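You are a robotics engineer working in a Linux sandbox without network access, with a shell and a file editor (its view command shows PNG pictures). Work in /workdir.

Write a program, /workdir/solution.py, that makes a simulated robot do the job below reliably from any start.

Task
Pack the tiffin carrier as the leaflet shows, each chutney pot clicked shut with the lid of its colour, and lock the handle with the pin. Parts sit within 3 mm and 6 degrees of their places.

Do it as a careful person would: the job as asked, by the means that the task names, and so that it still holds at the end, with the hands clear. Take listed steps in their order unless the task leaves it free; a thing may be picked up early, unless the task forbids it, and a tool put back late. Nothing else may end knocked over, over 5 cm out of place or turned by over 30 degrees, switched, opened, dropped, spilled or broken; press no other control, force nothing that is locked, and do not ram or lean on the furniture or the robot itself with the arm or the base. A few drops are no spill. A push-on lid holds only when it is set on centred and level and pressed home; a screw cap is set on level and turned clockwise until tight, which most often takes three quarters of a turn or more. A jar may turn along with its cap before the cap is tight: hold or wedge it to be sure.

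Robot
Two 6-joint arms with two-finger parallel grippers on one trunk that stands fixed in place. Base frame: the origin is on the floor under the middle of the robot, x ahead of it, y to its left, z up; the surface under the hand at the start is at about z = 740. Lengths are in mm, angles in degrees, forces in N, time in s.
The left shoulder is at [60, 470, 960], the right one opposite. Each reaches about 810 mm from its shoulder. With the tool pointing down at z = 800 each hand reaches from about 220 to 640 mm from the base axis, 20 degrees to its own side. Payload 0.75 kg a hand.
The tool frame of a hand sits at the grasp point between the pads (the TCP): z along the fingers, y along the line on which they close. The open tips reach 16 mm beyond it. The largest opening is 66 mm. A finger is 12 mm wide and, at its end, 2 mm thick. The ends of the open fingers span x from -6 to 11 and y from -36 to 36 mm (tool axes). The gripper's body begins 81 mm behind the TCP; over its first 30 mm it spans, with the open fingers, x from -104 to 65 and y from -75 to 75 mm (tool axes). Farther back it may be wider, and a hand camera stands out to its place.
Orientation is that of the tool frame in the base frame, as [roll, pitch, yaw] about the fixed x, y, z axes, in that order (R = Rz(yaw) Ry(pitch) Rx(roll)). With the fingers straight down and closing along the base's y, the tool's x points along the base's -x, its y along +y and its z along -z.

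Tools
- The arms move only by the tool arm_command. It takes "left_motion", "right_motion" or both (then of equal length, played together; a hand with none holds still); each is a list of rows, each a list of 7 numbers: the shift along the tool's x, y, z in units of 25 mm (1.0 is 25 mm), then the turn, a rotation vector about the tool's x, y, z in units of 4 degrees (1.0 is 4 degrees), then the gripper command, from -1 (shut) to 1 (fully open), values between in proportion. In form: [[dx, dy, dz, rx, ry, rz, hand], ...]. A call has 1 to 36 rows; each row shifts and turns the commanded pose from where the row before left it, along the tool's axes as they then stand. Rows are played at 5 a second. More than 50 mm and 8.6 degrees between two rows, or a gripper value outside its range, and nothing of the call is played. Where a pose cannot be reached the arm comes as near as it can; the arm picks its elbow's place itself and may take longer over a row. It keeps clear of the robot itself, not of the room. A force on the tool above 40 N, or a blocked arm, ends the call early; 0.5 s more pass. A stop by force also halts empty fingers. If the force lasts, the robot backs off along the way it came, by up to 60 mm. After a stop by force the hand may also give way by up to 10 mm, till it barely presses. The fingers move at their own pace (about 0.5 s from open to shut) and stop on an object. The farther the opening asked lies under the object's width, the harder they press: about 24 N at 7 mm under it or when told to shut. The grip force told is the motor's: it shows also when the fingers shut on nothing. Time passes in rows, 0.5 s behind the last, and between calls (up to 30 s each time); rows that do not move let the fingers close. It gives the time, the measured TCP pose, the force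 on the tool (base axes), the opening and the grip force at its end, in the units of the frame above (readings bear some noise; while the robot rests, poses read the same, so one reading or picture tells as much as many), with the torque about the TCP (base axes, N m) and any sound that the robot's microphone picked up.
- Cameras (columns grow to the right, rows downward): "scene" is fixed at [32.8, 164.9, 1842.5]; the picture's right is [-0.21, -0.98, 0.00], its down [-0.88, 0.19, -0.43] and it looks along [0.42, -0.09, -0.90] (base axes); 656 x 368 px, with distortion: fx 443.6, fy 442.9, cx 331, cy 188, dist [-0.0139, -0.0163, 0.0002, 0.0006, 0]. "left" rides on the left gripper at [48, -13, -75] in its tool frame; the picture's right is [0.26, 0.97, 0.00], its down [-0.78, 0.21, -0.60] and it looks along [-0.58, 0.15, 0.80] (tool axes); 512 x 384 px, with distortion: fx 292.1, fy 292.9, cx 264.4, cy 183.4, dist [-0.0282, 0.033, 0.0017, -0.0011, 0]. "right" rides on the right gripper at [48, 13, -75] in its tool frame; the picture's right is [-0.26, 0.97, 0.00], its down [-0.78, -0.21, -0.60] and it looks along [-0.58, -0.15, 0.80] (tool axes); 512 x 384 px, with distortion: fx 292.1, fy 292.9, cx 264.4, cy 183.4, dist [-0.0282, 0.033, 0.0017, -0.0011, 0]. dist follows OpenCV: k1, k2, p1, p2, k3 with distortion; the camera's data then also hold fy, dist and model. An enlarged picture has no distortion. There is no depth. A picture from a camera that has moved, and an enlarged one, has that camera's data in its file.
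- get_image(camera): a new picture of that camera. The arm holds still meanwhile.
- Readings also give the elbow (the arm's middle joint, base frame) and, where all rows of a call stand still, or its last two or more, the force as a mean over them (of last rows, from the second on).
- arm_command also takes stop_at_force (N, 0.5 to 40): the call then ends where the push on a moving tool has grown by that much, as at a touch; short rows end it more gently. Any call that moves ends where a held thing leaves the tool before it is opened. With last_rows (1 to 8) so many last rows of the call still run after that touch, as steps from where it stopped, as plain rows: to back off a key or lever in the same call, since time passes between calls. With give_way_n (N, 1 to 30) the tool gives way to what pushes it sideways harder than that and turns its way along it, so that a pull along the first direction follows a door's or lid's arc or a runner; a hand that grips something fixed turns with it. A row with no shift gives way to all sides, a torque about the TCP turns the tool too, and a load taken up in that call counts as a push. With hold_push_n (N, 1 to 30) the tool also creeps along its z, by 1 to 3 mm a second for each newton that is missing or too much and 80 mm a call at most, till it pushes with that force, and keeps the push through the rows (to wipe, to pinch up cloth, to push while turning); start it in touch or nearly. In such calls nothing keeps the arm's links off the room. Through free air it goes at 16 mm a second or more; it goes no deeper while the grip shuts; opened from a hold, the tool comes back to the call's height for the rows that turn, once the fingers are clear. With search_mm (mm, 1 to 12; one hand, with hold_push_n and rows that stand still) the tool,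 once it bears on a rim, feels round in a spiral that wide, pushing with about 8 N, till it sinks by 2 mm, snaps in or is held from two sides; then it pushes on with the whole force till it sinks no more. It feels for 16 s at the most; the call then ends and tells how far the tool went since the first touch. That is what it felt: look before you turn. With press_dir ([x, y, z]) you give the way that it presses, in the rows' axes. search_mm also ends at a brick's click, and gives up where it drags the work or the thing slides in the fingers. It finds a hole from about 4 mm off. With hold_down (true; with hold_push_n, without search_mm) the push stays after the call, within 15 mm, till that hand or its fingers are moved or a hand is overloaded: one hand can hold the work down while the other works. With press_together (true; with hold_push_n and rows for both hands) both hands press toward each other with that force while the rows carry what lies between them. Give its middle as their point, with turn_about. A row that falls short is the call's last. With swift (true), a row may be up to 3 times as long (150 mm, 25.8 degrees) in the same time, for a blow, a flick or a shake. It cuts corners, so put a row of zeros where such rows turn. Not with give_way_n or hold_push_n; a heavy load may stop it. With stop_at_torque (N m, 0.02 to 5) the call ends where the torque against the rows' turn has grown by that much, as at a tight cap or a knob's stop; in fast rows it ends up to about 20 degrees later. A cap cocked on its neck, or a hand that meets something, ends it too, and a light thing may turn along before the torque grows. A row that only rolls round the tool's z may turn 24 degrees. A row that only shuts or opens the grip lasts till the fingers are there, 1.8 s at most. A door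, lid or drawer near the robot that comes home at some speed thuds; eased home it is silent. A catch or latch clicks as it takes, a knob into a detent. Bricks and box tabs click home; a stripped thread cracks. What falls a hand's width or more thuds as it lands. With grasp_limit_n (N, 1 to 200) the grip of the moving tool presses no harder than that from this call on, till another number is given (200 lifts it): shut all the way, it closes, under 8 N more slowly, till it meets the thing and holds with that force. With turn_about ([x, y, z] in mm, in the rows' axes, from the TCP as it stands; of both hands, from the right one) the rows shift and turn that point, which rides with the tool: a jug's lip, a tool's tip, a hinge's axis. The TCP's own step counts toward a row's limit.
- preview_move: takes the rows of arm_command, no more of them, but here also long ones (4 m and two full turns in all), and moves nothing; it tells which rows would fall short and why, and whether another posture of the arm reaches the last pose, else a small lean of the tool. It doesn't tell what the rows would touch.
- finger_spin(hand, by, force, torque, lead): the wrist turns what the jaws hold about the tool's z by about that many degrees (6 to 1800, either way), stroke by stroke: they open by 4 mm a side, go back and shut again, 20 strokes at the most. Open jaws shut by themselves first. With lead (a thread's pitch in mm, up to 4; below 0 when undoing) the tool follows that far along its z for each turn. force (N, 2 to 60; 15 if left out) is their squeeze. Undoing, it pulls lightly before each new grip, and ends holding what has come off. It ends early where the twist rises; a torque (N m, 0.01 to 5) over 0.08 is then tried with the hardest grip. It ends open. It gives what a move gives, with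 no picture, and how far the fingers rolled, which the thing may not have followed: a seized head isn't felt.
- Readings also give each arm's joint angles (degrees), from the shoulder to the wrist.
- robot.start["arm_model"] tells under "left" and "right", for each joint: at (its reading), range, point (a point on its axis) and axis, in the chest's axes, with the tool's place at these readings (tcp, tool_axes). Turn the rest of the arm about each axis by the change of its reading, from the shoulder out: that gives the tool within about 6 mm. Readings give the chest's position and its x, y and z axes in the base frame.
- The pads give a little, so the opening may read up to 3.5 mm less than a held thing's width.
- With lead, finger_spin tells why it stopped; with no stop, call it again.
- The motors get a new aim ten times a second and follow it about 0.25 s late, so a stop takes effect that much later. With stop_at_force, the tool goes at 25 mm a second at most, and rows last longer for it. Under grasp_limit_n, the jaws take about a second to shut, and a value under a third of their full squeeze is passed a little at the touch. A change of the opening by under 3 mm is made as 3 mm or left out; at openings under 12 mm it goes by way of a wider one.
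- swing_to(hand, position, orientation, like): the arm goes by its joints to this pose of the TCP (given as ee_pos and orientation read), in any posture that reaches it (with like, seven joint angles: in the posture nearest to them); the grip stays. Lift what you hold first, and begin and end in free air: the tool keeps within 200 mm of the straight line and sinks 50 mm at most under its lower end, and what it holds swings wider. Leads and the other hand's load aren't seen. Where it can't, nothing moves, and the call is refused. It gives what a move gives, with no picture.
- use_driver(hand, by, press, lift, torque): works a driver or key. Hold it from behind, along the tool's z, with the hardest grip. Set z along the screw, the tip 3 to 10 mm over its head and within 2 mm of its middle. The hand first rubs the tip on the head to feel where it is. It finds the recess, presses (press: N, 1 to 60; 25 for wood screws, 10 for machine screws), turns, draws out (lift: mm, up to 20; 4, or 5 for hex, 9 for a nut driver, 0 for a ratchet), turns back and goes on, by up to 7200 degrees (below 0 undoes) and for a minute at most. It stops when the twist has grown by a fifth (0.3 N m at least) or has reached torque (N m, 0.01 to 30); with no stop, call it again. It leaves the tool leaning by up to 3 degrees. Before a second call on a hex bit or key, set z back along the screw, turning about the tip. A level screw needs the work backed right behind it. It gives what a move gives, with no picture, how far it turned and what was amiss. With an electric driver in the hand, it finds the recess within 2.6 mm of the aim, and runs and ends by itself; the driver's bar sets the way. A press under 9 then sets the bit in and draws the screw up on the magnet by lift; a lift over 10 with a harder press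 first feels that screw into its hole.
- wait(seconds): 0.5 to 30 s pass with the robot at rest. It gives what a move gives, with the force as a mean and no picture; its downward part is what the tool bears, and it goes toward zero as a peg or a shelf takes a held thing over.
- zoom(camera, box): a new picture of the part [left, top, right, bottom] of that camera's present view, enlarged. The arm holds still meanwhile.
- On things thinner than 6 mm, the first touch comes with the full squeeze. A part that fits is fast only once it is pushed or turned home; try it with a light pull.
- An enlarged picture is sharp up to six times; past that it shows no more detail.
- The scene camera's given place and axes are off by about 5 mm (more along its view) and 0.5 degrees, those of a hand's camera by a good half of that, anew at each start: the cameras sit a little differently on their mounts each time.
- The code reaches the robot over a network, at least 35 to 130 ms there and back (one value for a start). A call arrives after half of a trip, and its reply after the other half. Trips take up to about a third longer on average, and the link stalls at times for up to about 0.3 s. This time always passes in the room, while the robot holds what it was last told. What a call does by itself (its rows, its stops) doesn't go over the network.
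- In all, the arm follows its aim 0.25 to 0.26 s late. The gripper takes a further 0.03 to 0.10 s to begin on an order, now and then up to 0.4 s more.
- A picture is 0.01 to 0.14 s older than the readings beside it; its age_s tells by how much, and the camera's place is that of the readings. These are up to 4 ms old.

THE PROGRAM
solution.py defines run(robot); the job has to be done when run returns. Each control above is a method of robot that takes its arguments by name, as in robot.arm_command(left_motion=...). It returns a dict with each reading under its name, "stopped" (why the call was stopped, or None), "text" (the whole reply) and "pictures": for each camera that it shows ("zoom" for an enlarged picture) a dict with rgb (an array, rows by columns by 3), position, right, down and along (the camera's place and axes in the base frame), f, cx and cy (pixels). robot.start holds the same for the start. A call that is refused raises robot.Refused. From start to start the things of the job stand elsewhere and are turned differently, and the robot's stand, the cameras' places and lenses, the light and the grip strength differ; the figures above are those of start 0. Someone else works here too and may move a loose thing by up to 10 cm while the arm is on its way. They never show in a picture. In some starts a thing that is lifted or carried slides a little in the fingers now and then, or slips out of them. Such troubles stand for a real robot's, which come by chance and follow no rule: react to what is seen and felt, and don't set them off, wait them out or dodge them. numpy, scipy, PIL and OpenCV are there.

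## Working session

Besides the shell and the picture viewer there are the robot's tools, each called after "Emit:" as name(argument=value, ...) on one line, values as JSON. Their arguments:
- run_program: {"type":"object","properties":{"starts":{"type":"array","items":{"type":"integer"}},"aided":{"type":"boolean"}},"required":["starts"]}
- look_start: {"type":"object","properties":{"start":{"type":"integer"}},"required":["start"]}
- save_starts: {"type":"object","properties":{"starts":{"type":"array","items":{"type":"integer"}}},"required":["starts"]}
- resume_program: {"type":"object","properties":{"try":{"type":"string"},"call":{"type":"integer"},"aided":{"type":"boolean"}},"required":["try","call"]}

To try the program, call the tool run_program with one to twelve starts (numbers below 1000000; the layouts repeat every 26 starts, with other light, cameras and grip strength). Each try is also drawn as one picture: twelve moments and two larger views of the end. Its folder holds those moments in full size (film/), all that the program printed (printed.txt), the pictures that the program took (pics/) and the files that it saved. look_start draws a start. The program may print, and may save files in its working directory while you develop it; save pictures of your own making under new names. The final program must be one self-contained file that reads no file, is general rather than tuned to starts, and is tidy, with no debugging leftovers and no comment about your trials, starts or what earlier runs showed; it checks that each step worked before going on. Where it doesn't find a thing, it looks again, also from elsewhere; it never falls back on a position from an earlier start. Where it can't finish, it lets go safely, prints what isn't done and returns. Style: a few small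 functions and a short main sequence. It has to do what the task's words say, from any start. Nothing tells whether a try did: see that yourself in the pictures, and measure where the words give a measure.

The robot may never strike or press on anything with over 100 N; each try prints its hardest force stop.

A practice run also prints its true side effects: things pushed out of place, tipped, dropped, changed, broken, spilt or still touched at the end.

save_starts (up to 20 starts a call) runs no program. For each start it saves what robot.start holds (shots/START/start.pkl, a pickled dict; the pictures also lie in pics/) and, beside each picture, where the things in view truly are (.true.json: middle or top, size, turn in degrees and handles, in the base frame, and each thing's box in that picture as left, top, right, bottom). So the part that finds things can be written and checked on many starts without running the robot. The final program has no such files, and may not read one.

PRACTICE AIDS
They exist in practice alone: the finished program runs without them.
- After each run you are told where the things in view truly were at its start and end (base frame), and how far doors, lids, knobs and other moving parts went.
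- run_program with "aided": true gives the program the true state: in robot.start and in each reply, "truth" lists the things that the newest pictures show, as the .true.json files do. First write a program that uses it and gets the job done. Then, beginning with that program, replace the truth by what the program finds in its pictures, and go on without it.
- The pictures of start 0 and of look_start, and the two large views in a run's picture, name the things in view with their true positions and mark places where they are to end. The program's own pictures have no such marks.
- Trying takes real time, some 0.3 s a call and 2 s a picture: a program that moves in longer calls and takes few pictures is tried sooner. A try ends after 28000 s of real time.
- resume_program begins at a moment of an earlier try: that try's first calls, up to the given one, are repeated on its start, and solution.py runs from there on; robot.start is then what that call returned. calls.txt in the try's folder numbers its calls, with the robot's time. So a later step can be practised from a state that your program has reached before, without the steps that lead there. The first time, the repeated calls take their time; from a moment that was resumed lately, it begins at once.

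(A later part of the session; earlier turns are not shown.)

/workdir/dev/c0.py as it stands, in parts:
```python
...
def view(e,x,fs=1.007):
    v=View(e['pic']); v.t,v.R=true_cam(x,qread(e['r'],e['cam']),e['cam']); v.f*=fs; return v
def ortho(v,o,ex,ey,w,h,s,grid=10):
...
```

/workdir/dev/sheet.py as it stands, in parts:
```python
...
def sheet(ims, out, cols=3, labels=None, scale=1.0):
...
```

Emit:
run_program(starts=[0], aided=true)

```text
start 0: the program ran to its end; ended at 73 s after 99 calls; force stops 0; side effects: none; picture: runs/009_start0/film.png
truly, at the start (base frame, mm): tiffin carrier middle [545.0, 80.0, 827.0], turned -90.0 degrees; ribbed tin middle [397.0, 255.0, 764.0], turned 171.0 degrees; three well tin middle [407.0, 454.0, 764.0], turned -120.0 degrees; quartered tin middle [625.0, 411.0, 764.0], turned -175.0 degrees; cheela roll middle [712.0, -301.0, 753.0], turned -41.0 degrees; cheela roll middle [521.0, -383.0, 753.0], turned 14.0 degrees; cheela roll middle [503.0, -182.0, 761.0], turned -91.0 degrees; laddoo middle [385.0, -310.0, 764.0], turned -90.0 degrees; laddoo middle [330.0, -128.0, 756.0], turned -4.0 degrees; laddoo middle [555.0, -310.0, 764.0], turned -90.0 degrees; laddoo middle [562.0, -226.0, 764.0], turned -90.0 degrees; green chutney pot middle [493.0, -45.0, 753.0], turned 96.0 degrees; red chutney pot middle [408.0, -68.0, 753.0], turned 149.0 degrees; green chutney pot middle [317.0, -278.0, 753.0], turned 2.0 degrees; tiffin lid middle [562.0, 246.0, 749.0], turned -87.0 degrees; carrying handle middle [410.0, 59.0, 786.0], turned -90.0 degrees
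truly, at the end (base frame, mm): tiffin carrier middle [545.0, 80.0, 827.0], turned -90.0 degrees; ribbed tin middle [397.0, 255.0, 764.0], turned 171.0 degrees; three well tin middle [407.0, 454.0, 764.0], turned -120.0 degrees; quartered tin middle [625.0, 411.0, 764.0], turned -175.0 degrees; cheela roll middle [712.0, -301.0, 753.0], turned -41.0 degrees; cheela roll middle [521.0, -383.0, 753.0], turned 14.0 degrees; cheela roll middle [503.0, -182.0, 761.0], turned -91.0 degrees; laddoo middle [385.0, -310.0, 764.0], turned -90.0 degrees; laddoo middle [330.0, -128.0, 756.0], turned -4.0 degrees; laddoo middle [555.0, -310.0, 764.0], turned -90.0 degrees; laddoo middle [562.0, -226.0, 764.0], turned -90.0 degrees; green chutney pot middle [493.0, -45.0, 753.0], turned 96.0 degrees; red chutney pot middle [408.0, -68.0, 753.0], turned 149.0 degrees; green chutney pot middle [317.0, -278.0, 753.0], turned 2.0 degrees; tiffin lid middle [562.0, 246.0, 749.0], turned -87.0 degrees; carrying handle middle [410.0, 59.0, 786.0], turned -90.0 degrees
ribside [412. 371. 843.] [ -5.  14. 118. -25.  48. 123.]
wellside [319. 469. 823.] [  4.  -6. 153. -17.  15.  43.]
skip
quartside [524. 508. 840.] [ 14.  24. 104. -32.  41.  95.]
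quarttop [571. 430. 876.] [-5. 45. 57.  0. 88. 31.]
lidside [509. 335. 802.] [ -8.  28. 107. -37.  32.  95.]
car0 [472. 233. 928.] [-23.  15.  99. -20.  49.  67.]
car1 [469. 152. 924.] [-37.  27.  78.  -5.  63.  32.]
car2 [512. 244. 905.] [-12.  24.  96. -51.  53. 114.]
car3 [376.  90. 897.] [-63.  20. 106.  53.  41. -78.]
handletop [352.  69. 912.] [-45.  39.  63. -25.  89. -24.]
handleside [283.  91. 817.] [-68.  22. 117.  42.  28. -67.]
handleend [382. 183. 834.] [-32.  19. 115. -39.  35. 102.]
leaf [492. 172. 974.] [-37.  17.  88.   7.  48.  -3.]
```

```bash
cd /workdir; d=$(ls -d runs/* | tail -1); echo $d; cat $d/printed.txt | cut -c1-200; python3 -c "
import pickle
L=pickle.load(open('$d/log.pkl','rb'))
print([(i,e['tag']) for i,e in enumerate(L) if not e['tag'].endswith('_z')],len(L))
print([[t['centre'] for t in e['truth'] if t['name']=='tiffin carrier'] for e in L if not e['tag'].endswith('_z')])"
```

```text
runs/009_start0
ribside [412. 371. 843.] [ -5.  14. 118. -25.  48. 123.]
wellside [319. 469. 823.] [  4.  -6. 153. -17.  15.  43.]
skip
quartside [524. 508. 840.] [ 14.  24. 104. -32.  41.  95.]
quarttop [571. 430. 876.] [-5. 45. 57.  0. 88. 31.]
lidside [509. 335. 802.] [ -8.  28. 107. -37.  32.  95.]
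car0 [472. 233. 928.] [-23.  15.  99. -20.  49.  67.]
car1 [469. 152. 924.] [-37.  27.  78.  -5.  63.  32.]
car2 [512. 244. 905.] [-12.  24.  96. -51.  53. 114.]
car3 [376.  90. 897.] [-63.  20. 106.  53.  41. -78.]
handletop [352.  69. 912.] [-45.  39.  63. -25.  89. -24.]
handleside [283.  91. 817.] [-68.  22. 117.  42.  28. -67.]
handleend [382. 183. 834.] [-32.  19. 115. -39.  35. 102.]
leaf [492. 172. 974.] [-37.  17.  88.   7.  48.  -3.]
[(0, 'ribside'), (5, 'quartside'), (9, 'quarttop'), (11, 'lidside'), (15, 'car0'), (16, 'car1'), (21, 'car2'), (25, 'car3'), (34, 'handletop'), (41, 'handleside'), (46, 'handleend'), (50, 'leaf')] 63
[[[545.0, 80.0, 827.0]], [[545.0, 80.0, 827.0]], [[545.0, 80.0, 827.0]], [[545.0, 80.0, 827.0]], [[545.0, 80.0, 827.0]], [[545.0, 80.0, 827.0]], [[545.0, 80.0, 827.0]], [[545.0, 80.0, 827.0]], [[545.0, 80.0, 827.0]], [[545.0, 80.0, 827.0]], [[545.0, 80.0, 827.0]], [[545.0, 80.0, 827.0]]]
```

```bash
cd /workdir; cat > dev/o.py <<'EOF'
import sys,pickle; sys.path.insert(0,'/workdir/dev')
from c0 import *; from sheet import sheet
X=np.load('/workdir/dev/x0.npy'); L=pickle.load(open('/workdir/runs/009_start0/log.pkl','rb'))
V=[view(e,X) for e in L]
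def yawv(a): return np.array([np.cos(np.radians(a)),np.sin(np.radians(a)),0])
Z=np.array([0,0,1.])
EOF
python3 - <<'EOF'
exec(open('/workdir/dev/o.py').read())
idx=[1,2,6,7,8,12,14,17,22]
sheet([L[i]['pic']['rgb'][::-1,::-1] for i in idx],'tmp/a.png',3,idx)
idx=[19,20,28,29,35,38,39,43,45]
sheet([L[i]['pic']['rgb'][::-1,::-1] for i in idx],'tmp/b.png',3,idx)
EOF
```

```text
(no output)
```

View /workdir/tmp/a.png

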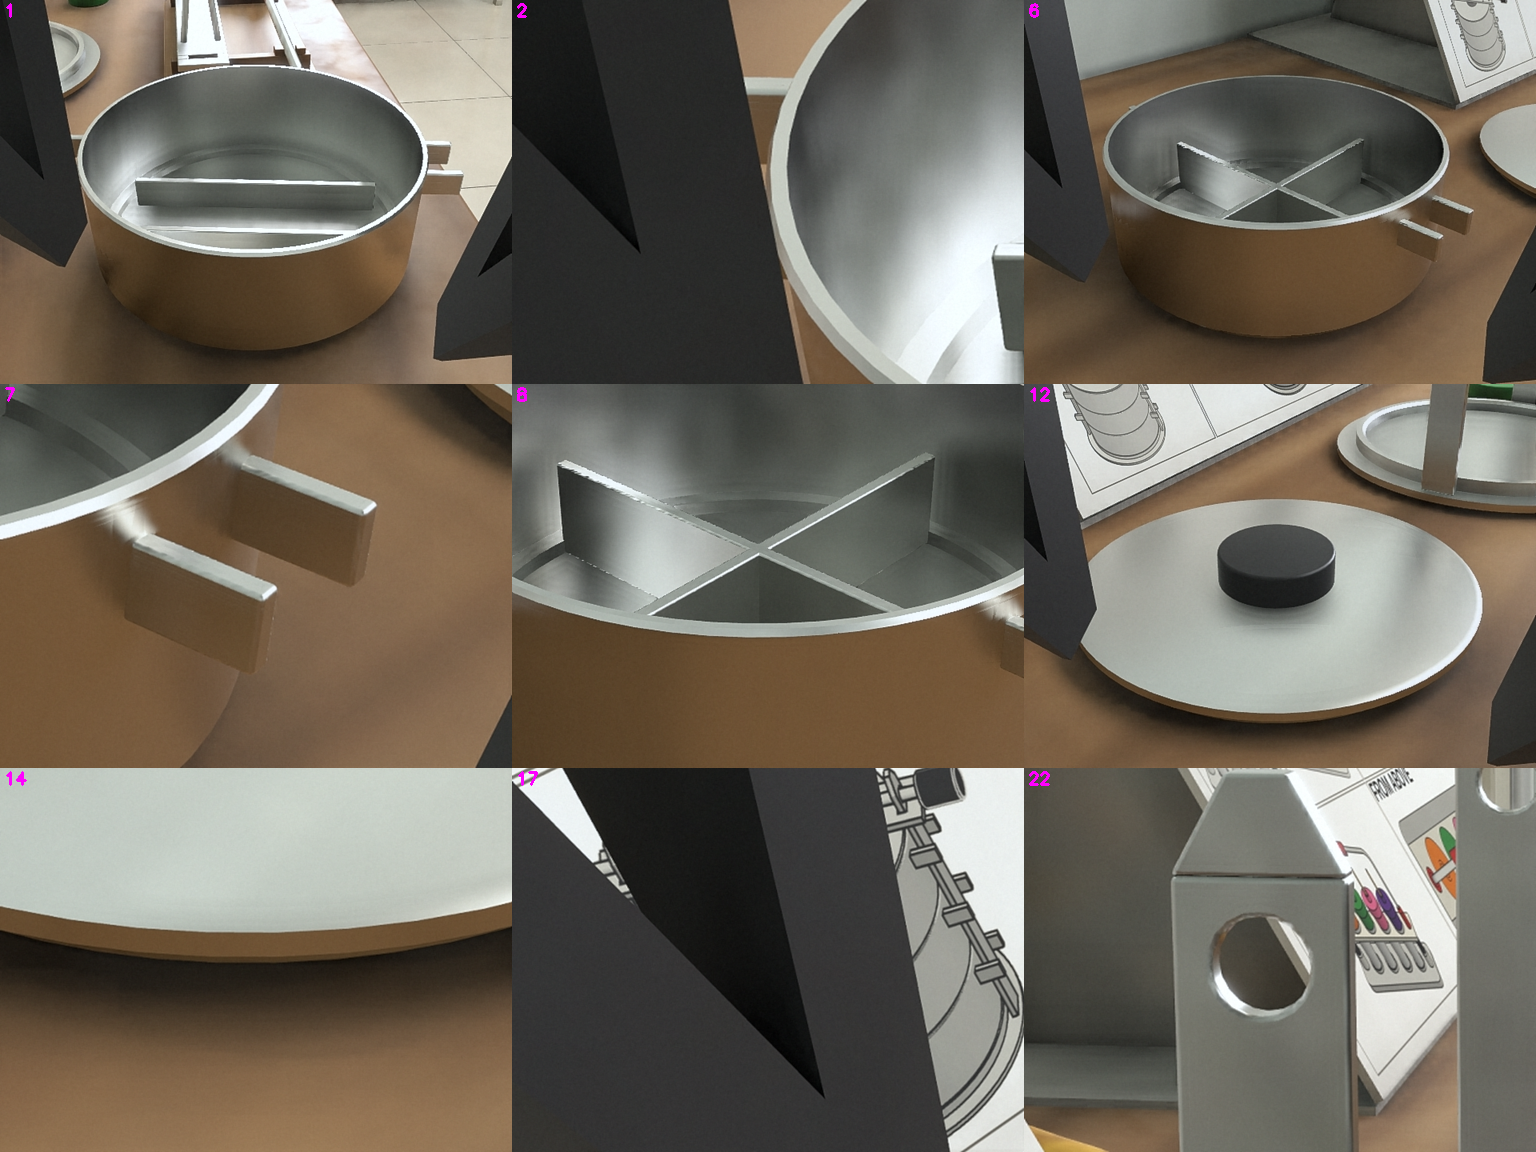

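View /workdir/tmp/b.png

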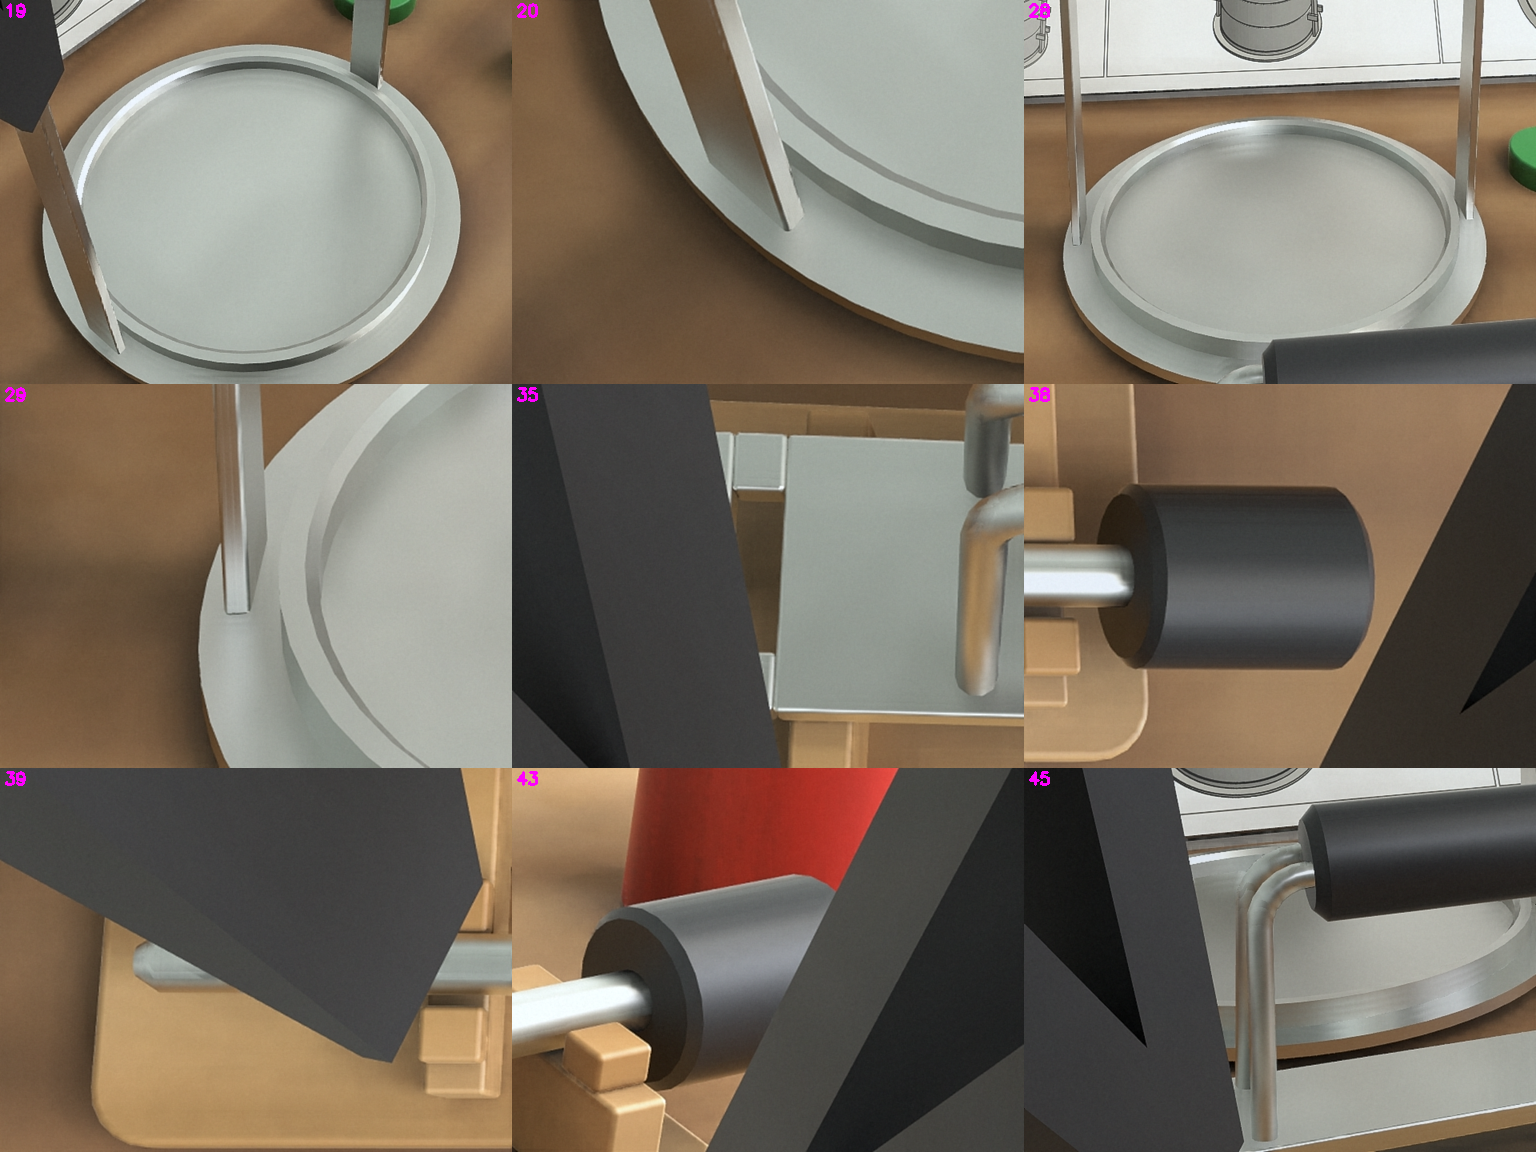

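```bash
cd /workdir; python3 - <<'EOF'
exec(open('/workdir/dev/o.py').read())
ims=[]
ex,ey=yawv(-175+180),yawv(95)
ims.append(ortho(V[10],[625,411,788],ex,ey,82,70,3.1))
ims.append(ortho(V[6],[625,411,788],ex,ey,82,70,3.1))
ims.append(ortho(V[8],[625,411,760],ex,Z,82,35,3.1))
ex,ey=yawv(-9),yawv(81)
ims.append(ortho(V[1],[397,255,788],ex,ey,82,70,3.1))
ims.append(ortho(V[1],np.array([397,255,760])-15*ey,ex,Z,82,35,3.1))
ex,ey=yawv(-90),yawv(0)
ims.append(ortho(V[19],[545,80,749],ex,ey,82,70,3.1))
sheet(ims,'tmp/a.png',3)
EOF
```

```text
(no output)
```

View /workdir/tmp/a.png

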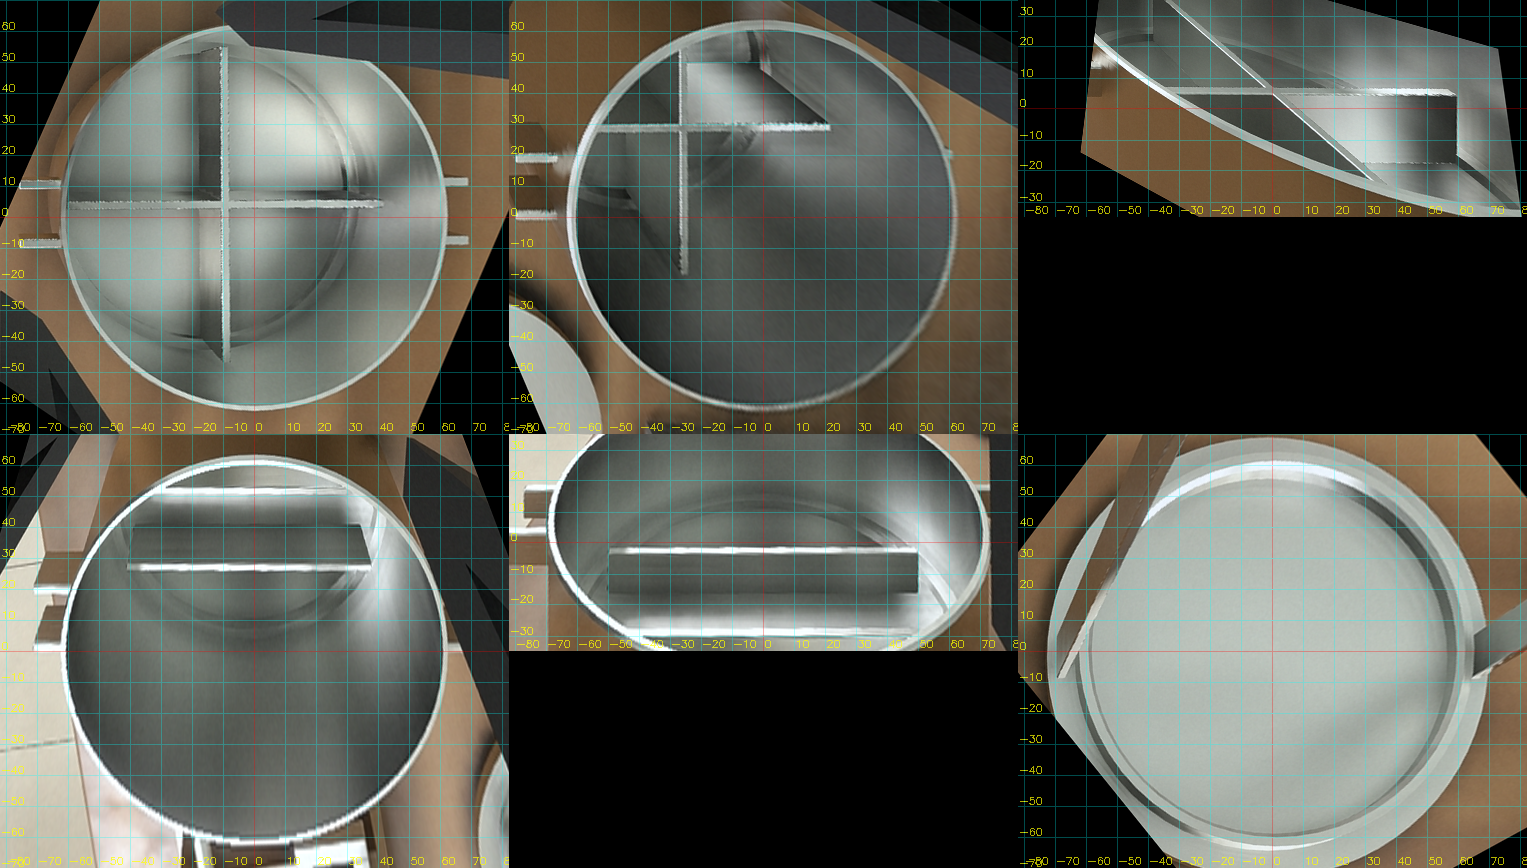

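```bash
cd /workdir; ls; ls dev runs; wc -l dev/*.py; cat dev/kin.py
```

```text
__pycache__
dev
pics
runs
shots
solution.py
start0
tmp
dev:
__pycache__
build.sh
c0.py
cal1.py
cal2.py
cal3.py
ed.py
kin.py
mot.py
o.py
plot.py
sheet.py
x0.npy
x1.py
x2.py
x3.py
x4.py
x5.py

runs:
001_start0
003_start0
004_start0
005_start0
005_start2
005_start7
006_start0
006_start3
007_start0
007_start3
008_start0
008_start3
009_start0
   35 dev/c0.py
   46 dev/cal1.py
   46 dev/cal2.py
   31 dev/cal3.py
   35 dev/ed.py
   54 dev/kin.py
   50 dev/mot.py
    6 dev/o.py
   16 dev/plot.py
   15 dev/sheet.py
   48 dev/x1.py
   26 dev/x2.py
   12 dev/x3.py
   14 dev/x4.py
   35 dev/x5.py
  469 total
import numpy as np
from scipy.spatial.transform import Rotation as Rot
SIDE = {"left": 1.0, "right": -1.0}
def rx(a):
    c, s = np.cos(a), np.sin(a); return np.array([[1, 0, 0], [0, c, -s], [0, s, c]])
def ry(a):
    c, s = np.cos(a), np.sin(a); return np.array([[c, 0, s], [0, 1, 0], [-s, 0, c]])
def rz(a):
    c, s = np.cos(a), np.sin(a); return np.array([[c, -s, 0], [s, c, 0], [0, 0, 1]])
def unit(v):
    v = np.asarray(v, float); return v / np.linalg.norm(v)
def rpy2R(o): return Rot.from_euler("xyz", o, degrees=True).as_matrix()
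def R2rpy(R): return Rot.from_matrix(R).as_euler("xyz", degrees=True)
UPPER = np.array([59.55, 0, 300.0]); FORE = 300.0; TOOL = 199.7
def q_of(hand, ja):
    s = -SIDE[hand]
    return np.radians([s * ja[0], ja[1], ja[3], s * ja[4], ja[5], s * ja[6]])
def ja_of(hand, q):
    s = -SIDE[hand]; d = np.degrees(q)
    return [s * d[0], d[1], 0.0, d[2], s * d[3], d[4], s * d[5]]
def fk(hand, q, full=False):
    p0 = np.array([60.0, 470.0 * SIDE[hand], 960.0])
    R1 = rz(q[0]); R2 = R1 @ ry(q[1]); p2 = p0 + R2 @ UPPER
    R3 = R2 @ ry(q[2]); p3 = p2 + R3[:, 2] * FORE
    R4 = R3 @ rz(q[3]); R5 = R4 @ ry(q[4]); R6 = R5 @ rz(q[5])
    p = p3 + R6[:, 2] * TOOL
    if full:
        return p, R6, [p0, p0, p2, p3, p3, p3], [R1[:, 2], R2[:, 1], R3[:, 1], R4[:, 2], R5[:, 1], R6[:, 2]]
    return p, R6
def ik(hand, p, R):
    w = p - R[:, 2] * TOOL - np.array([60.0, 470.0 * SIDE[hand], 960.0])
    q0 = np.arctan2(w[1], w[0]); r = np.hypot(w[0], w[1]); d = np.linalg.norm(w)
    a = np.linalg.norm(UPPER); off = np.arctan2(UPPER[0], UPPER[2])
    c = (d * d - a * a - FORE ** 2) / (2 * a * FORE)
    if abs(c) > 1: return None
    e = np.arccos(c)
    q1 = np.arctan2(r, w[2]) - np.arctan2(FORE * np.sin(e), a + FORE * np.cos(e)) - off
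    q2 = e + off
    M = (rz(q0) @ ry(q1 + q2)).T @ R
    q4 = np.arccos(np.clip(M[2, 2], -1, 1)); q3 = np.arctan2(M[1, 2], M[0, 2]); q5 = np.arctan2(M[2, 1], -M[2, 0])
    return np.array([q0, q1, q2, q3, q4, q5])
def cam_mount(hand):
    s = SIDE[hand]
    r = np.array([np.sin(np.radians(15)) * s, np.cos(np.radians(15)), 0])
    a = unit([-0.58, 0.155 * s, 0.80]); a = unit(a - r * (a @ r))
    return np.array([48.0, -13.0 * s, -75.0]), np.column_stack([r, np.cross(a, r), a])
def tool_R(z, x):
    z = unit(z); x = unit(np.asarray(x, float) - z * (z @ np.asarray(x, float)))
    return np.column_stack([x, np.cross(z, x), z])
def look_pose(hand, cam, at, up):
    a = unit(np.asarray(at, float) - cam); d = unit(-np.asarray(up, float) + a * (a @ np.asarray(up, float)))
    Rc = np.column_stack([np.cross(d, a), d, a]); t, Rm = cam_mount(hand)
    R = Rc @ Rm.T
    return np.asarray(cam, float) - R @ t, R
```

```bash
cd /workdir; cat dev/mot.py dev/ed.py dev/c0.py dev/o.py dev/sheet.py dev/build.sh
```

```text
import pickle
LOG=[]
class Arm:
    def __init__(s, robot, hand):
        s.robot, s.hand = robot, hand
        s.r = robot.start
        s.cmd = s.q(); s.grip = 1.0; s.trace=[]
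    def pose(s): return np.array(s.r[s.hand+"_ee_pos"]), rpy2R(s.r[s.hand+"_orientation"])
    def q(s): return ik(s.hand, *s.pose())
    def play(s, qs, **kw):
        rows=[]; p,R=fk(s.hand,s.cmd)
        for q in qs:
            p2,R2=fk(s.hand,q)
            rows.append([float(v) for v in np.r_[R.T@(p2-p)/25, np.degrees(Rot.from_matrix(R.T@R2).as_rotvec())/4, s.grip]]); p,R=p2,R2
        for i in range(0,len(rows),36):
            s.r=s.robot.arm_command(**{s.hand+"_motion":rows[i:i+36]},**kw)
            if s.r["stopped"]: print("STOP",s.r["stopped"])
        s.cmd=np.array(qs[-1]); s.trace.append((s.cmd.copy(),q_of(s.hand,s.r[s.hand+"_joint angles"]),s.q(),s.r[s.hand+"_contact_force"],s.r[s.hand+"_wrist_torque"]))
        return s.r
    def joint(s,q,rest=1,step=35):
        n=1
        while True:
            qs=[s.cmd+(q-s.cmd)*k/n for k in range(n+1)]; P=[fk(s.hand,a) for a in qs]
            if all(np.linalg.norm(a[0]-b[0])<step and Rot.from_matrix(a[1].T@b[1]).magnitude()<np.radians(8) for a,b in zip(P,P[1:])): break
            n+=1
        return s.play(qs[1:]+[q]*rest)
    def line(s,p,R,rest=1,step=35,**kw):
        p0,R0=fk(s.hand,s.cmd); w=Rot.from_matrix(R0.T@R).as_rotvec()
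        n=int(max(np.linalg.norm(p-p0)/step,np.degrees(np.linalg.norm(w))/8))+1
        qs=[ik(s.hand,p0+(p-p0)*k/n,R0@Rot.from_rotvec(w*k/n).as_matrix()) for k in range(1,n+1)]
        return s.play(qs+[qs[-1]]*rest,**kw)
def snap(robot,h,tag,arm=None,box=(0,0,512,384)):
    z=robot.zoom(camera=h,box=list(map(int,box)))
    LOG.append(dict(tag=tag,cam=h,pic=z["pictures"]["zoom"],cmd=None if arm is None else arm.cmd.copy(),r=None if arm is None else {k:v for k,v in arm.r.items() if k not in("text","pictures")},truth=z.get("truth")))
    return z["pictures"]["zoom"]
def box_at(pic,P,half):
    d=np.asarray(P,float)-pic["position"]; zc=d@pic["along"]
    u=pic["cx"]+pic["f"]*(d@pic["right"])/zc; v=pic["cy"]+pic["f"]*(d@pic["down"])/zc; w=pic["f"]*half/zc
    W,H=pic["rgb"].shape[1],pic["rgb"].shape[0]
    w=min(w,W/2-1); h=w*H/W
    u=np.clip(u,w,W-w); v=np.clip(v,h,H-h)
    return [u-w,v-h,u+w,v+h]
def okq(q):
    if q is None: return False
    d=np.degrees(q)
    return -90<d[1]<66 and 25<d[2]<170 and abs(d[3])<120 and 15<d[4]<120 and abs(d[5])<165
def truth_of(robot):
    return robot.start["truth"]
def sync(A,p,R):
    A.r=A.robot.swing_to(hand=A.hand,position=list(map(float,p)),orientation=list(map(float,R2rpy(R)))); A.cmd=ik(A.hand,np.array(p,float),R)
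import numpy as np, cv2
from scipy.spatial.transform import Rotation as Rot
from scipy.optimize import least_squares
class View:
    def __init__(s,pic):
        s.rgb=pic["rgb"]; s.f=pic["f"]; s.c=np.array([pic["cx"],pic["cy"]])
        s.t0=np.array(pic["position"],float); M=np.column_stack([pic["right"],pic["down"],pic["along"]])
        u,_,v=np.linalg.svd(M); s.R0=u@v; s.t=s.t0.copy(); s.R=s.R0.copy()
        s.H,s.W=s.rgb.shape[:2]
    def proj(s,P,R=None,t=None):
        R=s.R if R is None else R; t=s.t if t is None else t
        X=(np.asarray(P)-t)@R
        return s.c+s.f*X[...,:2]/np.maximum(X[...,2:],1)
    def ray(s,uv):
        uv=np.asarray(uv,float); d=np.concatenate([(uv-s.c)/s.f,np.ones(uv.shape[:-1]+(1,))],-1)
        return d@s.R.T
    def onz(s,uv,z):
        d=s.ray(uv); return s.t+d*((z-s.t[2])/d[...,2:])
def circle(c,r,z,n=120):
    a=np.arange(n)*2*np.pi/n; d=np.column_stack([np.cos(a),np.sin(a),0*a])
    return np.array([c[0],c[1],z])+r*d, d
def samp(img,uv):
    uv=np.asarray(uv,np.float32); sh=uv.shape[:-1]
    uv=uv.reshape(-1,sh[-1],2)
    return cv2.remap(img,uv[...,0],uv[...,1],cv2.INTER_LINEAR,borderMode=cv2.BORDER_REPLICATE).reshape(sh+img.shape[2:])
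def normals(v,P,N,T):
    a=v.proj(P); t=v.proj(P+T*0.1)-a; t/=np.linalg.norm(t,axis=1,keepdims=True)+1e-9
    n=np.column_stack([t[:,1],-t[:,0]]); sg=np.sign(np.sum((v.proj(P+N*0.1)-a)*n,1)); return a,n*sg[:,None]
def find_edges(img,a,n,rng,minstep=8):
    s=np.arange(-rng-1,rng+1.01,0.5); pr=samp(img,a[:,None]+n[:,None]*s[None,:,None])
    g=pr[:,:-2]-pr[:,2:]; s=s[1:-1]
    k=np.argmax(g[:,1:-1],1)+1; i=np.arange(len(a)); g0,g1,g2=g[i,k-1],g[i,k],g[i,k+1]
    d=s[k]+0.5*0.5*(g0-g2)/np.minimum(g0-2*g1+g2,-1e-6)
    ok=(g1>minstep)&(g1>=g0)&(g1>=g2)
    return d,ok,g1
# calibration of the left arm at start 0 (development only)
import sys,pickle; sys.path.insert(0,'/workdir/dev')
from kin import *; from ed import *
def true_tool(x,q,hand='left'):
    p,R=fk(hand,q+np.radians(x[:6])); Rb=Rot.from_rotvec(np.radians([x[12],x[13],0])).as_matrix(); b=np.array([60,470*SIDE[hand],960.])
    return b+Rb@(p-b)+x[14:17],Rb@R
def true_cam(x,q,hand='left'):
    p,R=true_tool(x,q,hand); t,Rm=cam_mount(hand)
    return p+R@(t+x[9:12]),R@Rm@Rot.from_rotvec(np.radians(x[6:9])).as_matrix()
def cmd_for(x,p,R,hand='left'):
    Rb=Rot.from_rotvec(np.radians([x[12],x[13],0])).as_matrix(); b=np.array([60,470*SIDE[hand],960.])
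    q=ik(hand,b+Rb.T@(np.asarray(p,float)-x[14:17]-b),Rb.T@R)
    return None if q is None else q-np.radians(x[:6])
def qread(r,hand='left'): return ik(hand,np.array(r[hand+'_ee_pos']),rpy2R(r[hand+'_orientation']))
def view(e,x,fs=1.007):
    v=View(e['pic']); v.t,v.R=true_cam(x,qread(e['r'],e['cam']),e['cam']); v.f*=fs; return v
def ortho(v,o,ex,ey,w,h,s,grid=10):
    o,ex,ey=[np.asarray(a,float) for a in (o,ex,ey)]
    X,Y=np.meshgrid(np.arange(-w*s,w*s)/s,-np.arange(-h*s,h*s)/s); uv=v.proj(o+X[...,None]*ex+Y[...,None]*ey).astype(np.float32)
    im=cv2.remap(v.rgb,uv[...,0],uv[...,1],cv2.INTER_CUBIC); ov=im.copy()
    for k in range(-int(w//grid),int(w//grid)+1):
        x=int(round((k*grid+w)*s)); cv2.line(ov,(x,0),(x,im.shape[0]),(0,255,255) if k else (255,0,0)); cv2.putText(im,str(k*grid),(x+1,im.shape[0]-4),0,0.35,(255,255,0))
    for k in range(-int(h//grid),int(h//grid)+1):
        y=int(round((h-k*grid)*s)); cv2.line(ov,(0,y),(im.shape[1],y),(0,255,255) if k else (255,0,0)); cv2.putText(im,str(k*grid),(1,y-2),0,0.35,(255,255,0))
    return cv2.addWeighted(im,0.7,ov,0.3,0)
if __name__=="__main__":
    np.set_printoptions(suppress=True,precision=3,linewidth=200)
    V=pickle.load(open('runs/005_start0/fit2.pkl','rb'))
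    def res(x):
        o=[]
        for v in V:
            t,R=true_cam(x,qread(v['r'])); o.append(np.linalg.cholesky(np.linalg.inv(v['Hi'])).T@np.r_[Rot.from_matrix(v['R'].T@R).as_rotvec()*300,t-v['t']]/10)
        return np.r_[np.concatenate(o),x*0.02,x[6:9]*0.3]
    r=least_squares(res,np.zeros(17),loss='soft_l1'); print(r.cost,list(map(float,r.x.round(3))))
    np.save('dev/x0.npy',r.x)
import sys,pickle; sys.path.insert(0,'/workdir/dev')
from c0 import *; from sheet import sheet
X=np.load('/workdir/dev/x0.npy'); L=pickle.load(open('/workdir/runs/009_start0/log.pkl','rb'))
V=[view(e,X) for e in L]
def yawv(a): return np.array([np.cos(np.radians(a)),np.sin(np.radians(a)),0])
Z=np.array([0,0,1.])
import sys, pickle, numpy as np, cv2
def sheet(ims, out, cols=3, labels=None, scale=1.0):
    H=max(i.shape[0] for i in ims); W=max(i.shape[1] for i in ims)
    rows=(len(ims)+cols-1)//cols
    m=np.zeros((rows*H,cols*W,3),np.uint8)
    for k,i in enumerate(ims):
        i=i.copy()
        if i.ndim==2: i=np.dstack([i]*3)
        if labels: cv2.putText(i,str(labels[k]),(4,16),0,0.55,(255,0,255),2)
        m[k//cols*H:k//cols*H+i.shape[0],k%cols*W:k%cols*W+i.shape[1]]=i
    if scale!=1: m=cv2.resize(m,None,fx=scale,fy=scale,interpolation=cv2.INTER_AREA if scale<1 else cv2.INTER_CUBIC)
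    cv2.imwrite(out,m[:,:,::-1])
if __name__=="__main__":
    L=pickle.load(open(sys.argv[1],'rb')); idx=[int(a) for a in sys.argv[4:]]
    sheet([L[i]['pic']['rgb'] for i in idx],sys.argv[2],int(sys.argv[3]),[f"{i} {L[i]['tag']}" for i in idx])
#!/bin/bash
# usage: build.sh file...  -> solution.py
cd /workdir; cat "$@" > solution.py; python3 -m py_compile solution.py
```

View /workdir/start0/pics/000_scene.png

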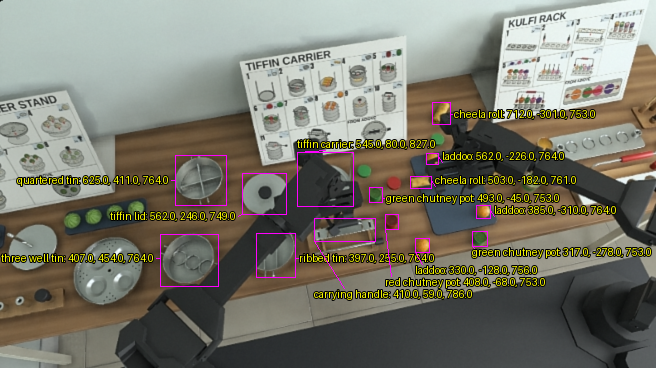

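```bash
cd /workdir; python3 - <<'E'
exec(open('dev/o.py').read())
for i,e in enumerate(L): print(i,e['tag'],V[i].t.round(0),round(V[i].f),end=' | ')
sheet([L[i]['pic']['rgb'] for i in range(50,56)],'tmp/a.png',3,list(range(50,56)))
sheet([L[i]['pic']['rgb'] for i in range(56,63)],'tmp/b.png',3,list(range(56,63)))
E
```

```text
0 ribside [419. 444. 906.] 293 | 1 ribside_z [419. 444. 906.] 611 | 2 ribside_z [419. 444. 906.] 2369 | 3 ribside_z [419. 444. 906.] 2341 | 4 ribside_z [419. 444. 906.] 1429 | 5 quartside [463. 563. 893.] 293 | 6 quartside_z [463. 563. 893.] 659 | 7 quartside_z [463. 563. 893.] 2170 | 8 quartside_z [463. 563. 893.] 1329 | 9 quarttop [537. 440. 970.] 293 | 10 quarttop_z [537. 440. 970.] 580 | 11 lidside [463. 404. 857.] 293 | 12 lidside_z [463. 404. 857.] 690 | 13 lidside_z [463. 404. 857.] 2178 | 14 lidside_z [463. 404. 857.] 2080 | 15 car0 [434. 307. 989.] 293 | 16 car1 [425. 204. 999.] 293 | 17 car1_z [425. 204. 999.] 1985 | 18 car1_z [425. 204. 999.] 2968 | 19 car1_z [425. 204. 999.] 855 | 20 car1_z [425. 204. 999.] 2224 | 21 car2 [499. 336. 935.] 293 | 22 car2_z [499. 336. 935.] 2505 | 23 car2_z [499. 336. 935.] 4299 | 24 car2_z [499. 336. 935.] 839 | 25 car3 [283. 101. 927.] 293 | 26 car3_z [283. 101. 927.] 3318 | 27 car3_z [283. 101. 927.] 3500 | 28 car3_z [283. 101. 927.] 834 | 29 car3_z [283. 101. 927.] 2417 | 30 car3_z [283. 101. 927.] 2577 | 31 car3_z [283. 101. 927.] 400 | 32 car3_z [283. 101. 927.] 2157 | 33 car3_z [283. 101. 927.] 1509 | 34 handletop [ 339.   83. 1011.] 293 | 35 handletop_z [ 339.   83. 1011.] 2573 | 36 handletop_z [ 339.   83. 1011.] 2731 | 37 handletop_z [ 339.   83. 1011.] 995 | 38 handletop_z [ 339.   83. 1011.] 2626 | 39 handletop_z [ 339.   83. 1011.] 2437 | 40 handletop_z [ 339.   83. 1011.] 488 | 41 handleside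 [206. 122. 867.] 293 | 42 handleside_z [206. 122. 867.] 580 | 43 handleside_z [206. 122. 867.] 2264 | 44 handleside_z [206. 122. 867.] 1705 | 45 handleside_z [206. 122. 867.] 1358 | 46 handleend [377. 268. 885.] 293 | 47 handleend_z [377. 268. 885.] 987 | 48 handleend_z [377. 268. 885.] 1743 | 49 handleend_z [377. 268. 885.] 1429 | 50 leaf [ 412.  204. 1026.] 293 | 51 leaf_z [ 412.  204. 1026.] 1605 | 52 leaf_z [ 412.  204. 1026.] 1484 | 53 leaf_z [ 412.  204. 1026.] 1374 | 54 leaf_z [ 412.  204. 1026.] 1261 | 55 leaf_z [ 412.  204. 1026.] 1629 | 56 leaf_z [ 412.  204. 1026.] 1528 | 57 leaf_z [ 412.  204. 1026.] 1416 | 58 leaf_z [ 412.  204. 1026.] 1306 | 59 leaf_z [ 412.  204. 1026.] 1685 | 60 leaf_z [ 412.  204. 1026.] 1566 | 61 leaf_z [ 412.  204. 1026.] 1456 | 62 leaf_z [ 412.  204. 1026.] 1343 | 
```

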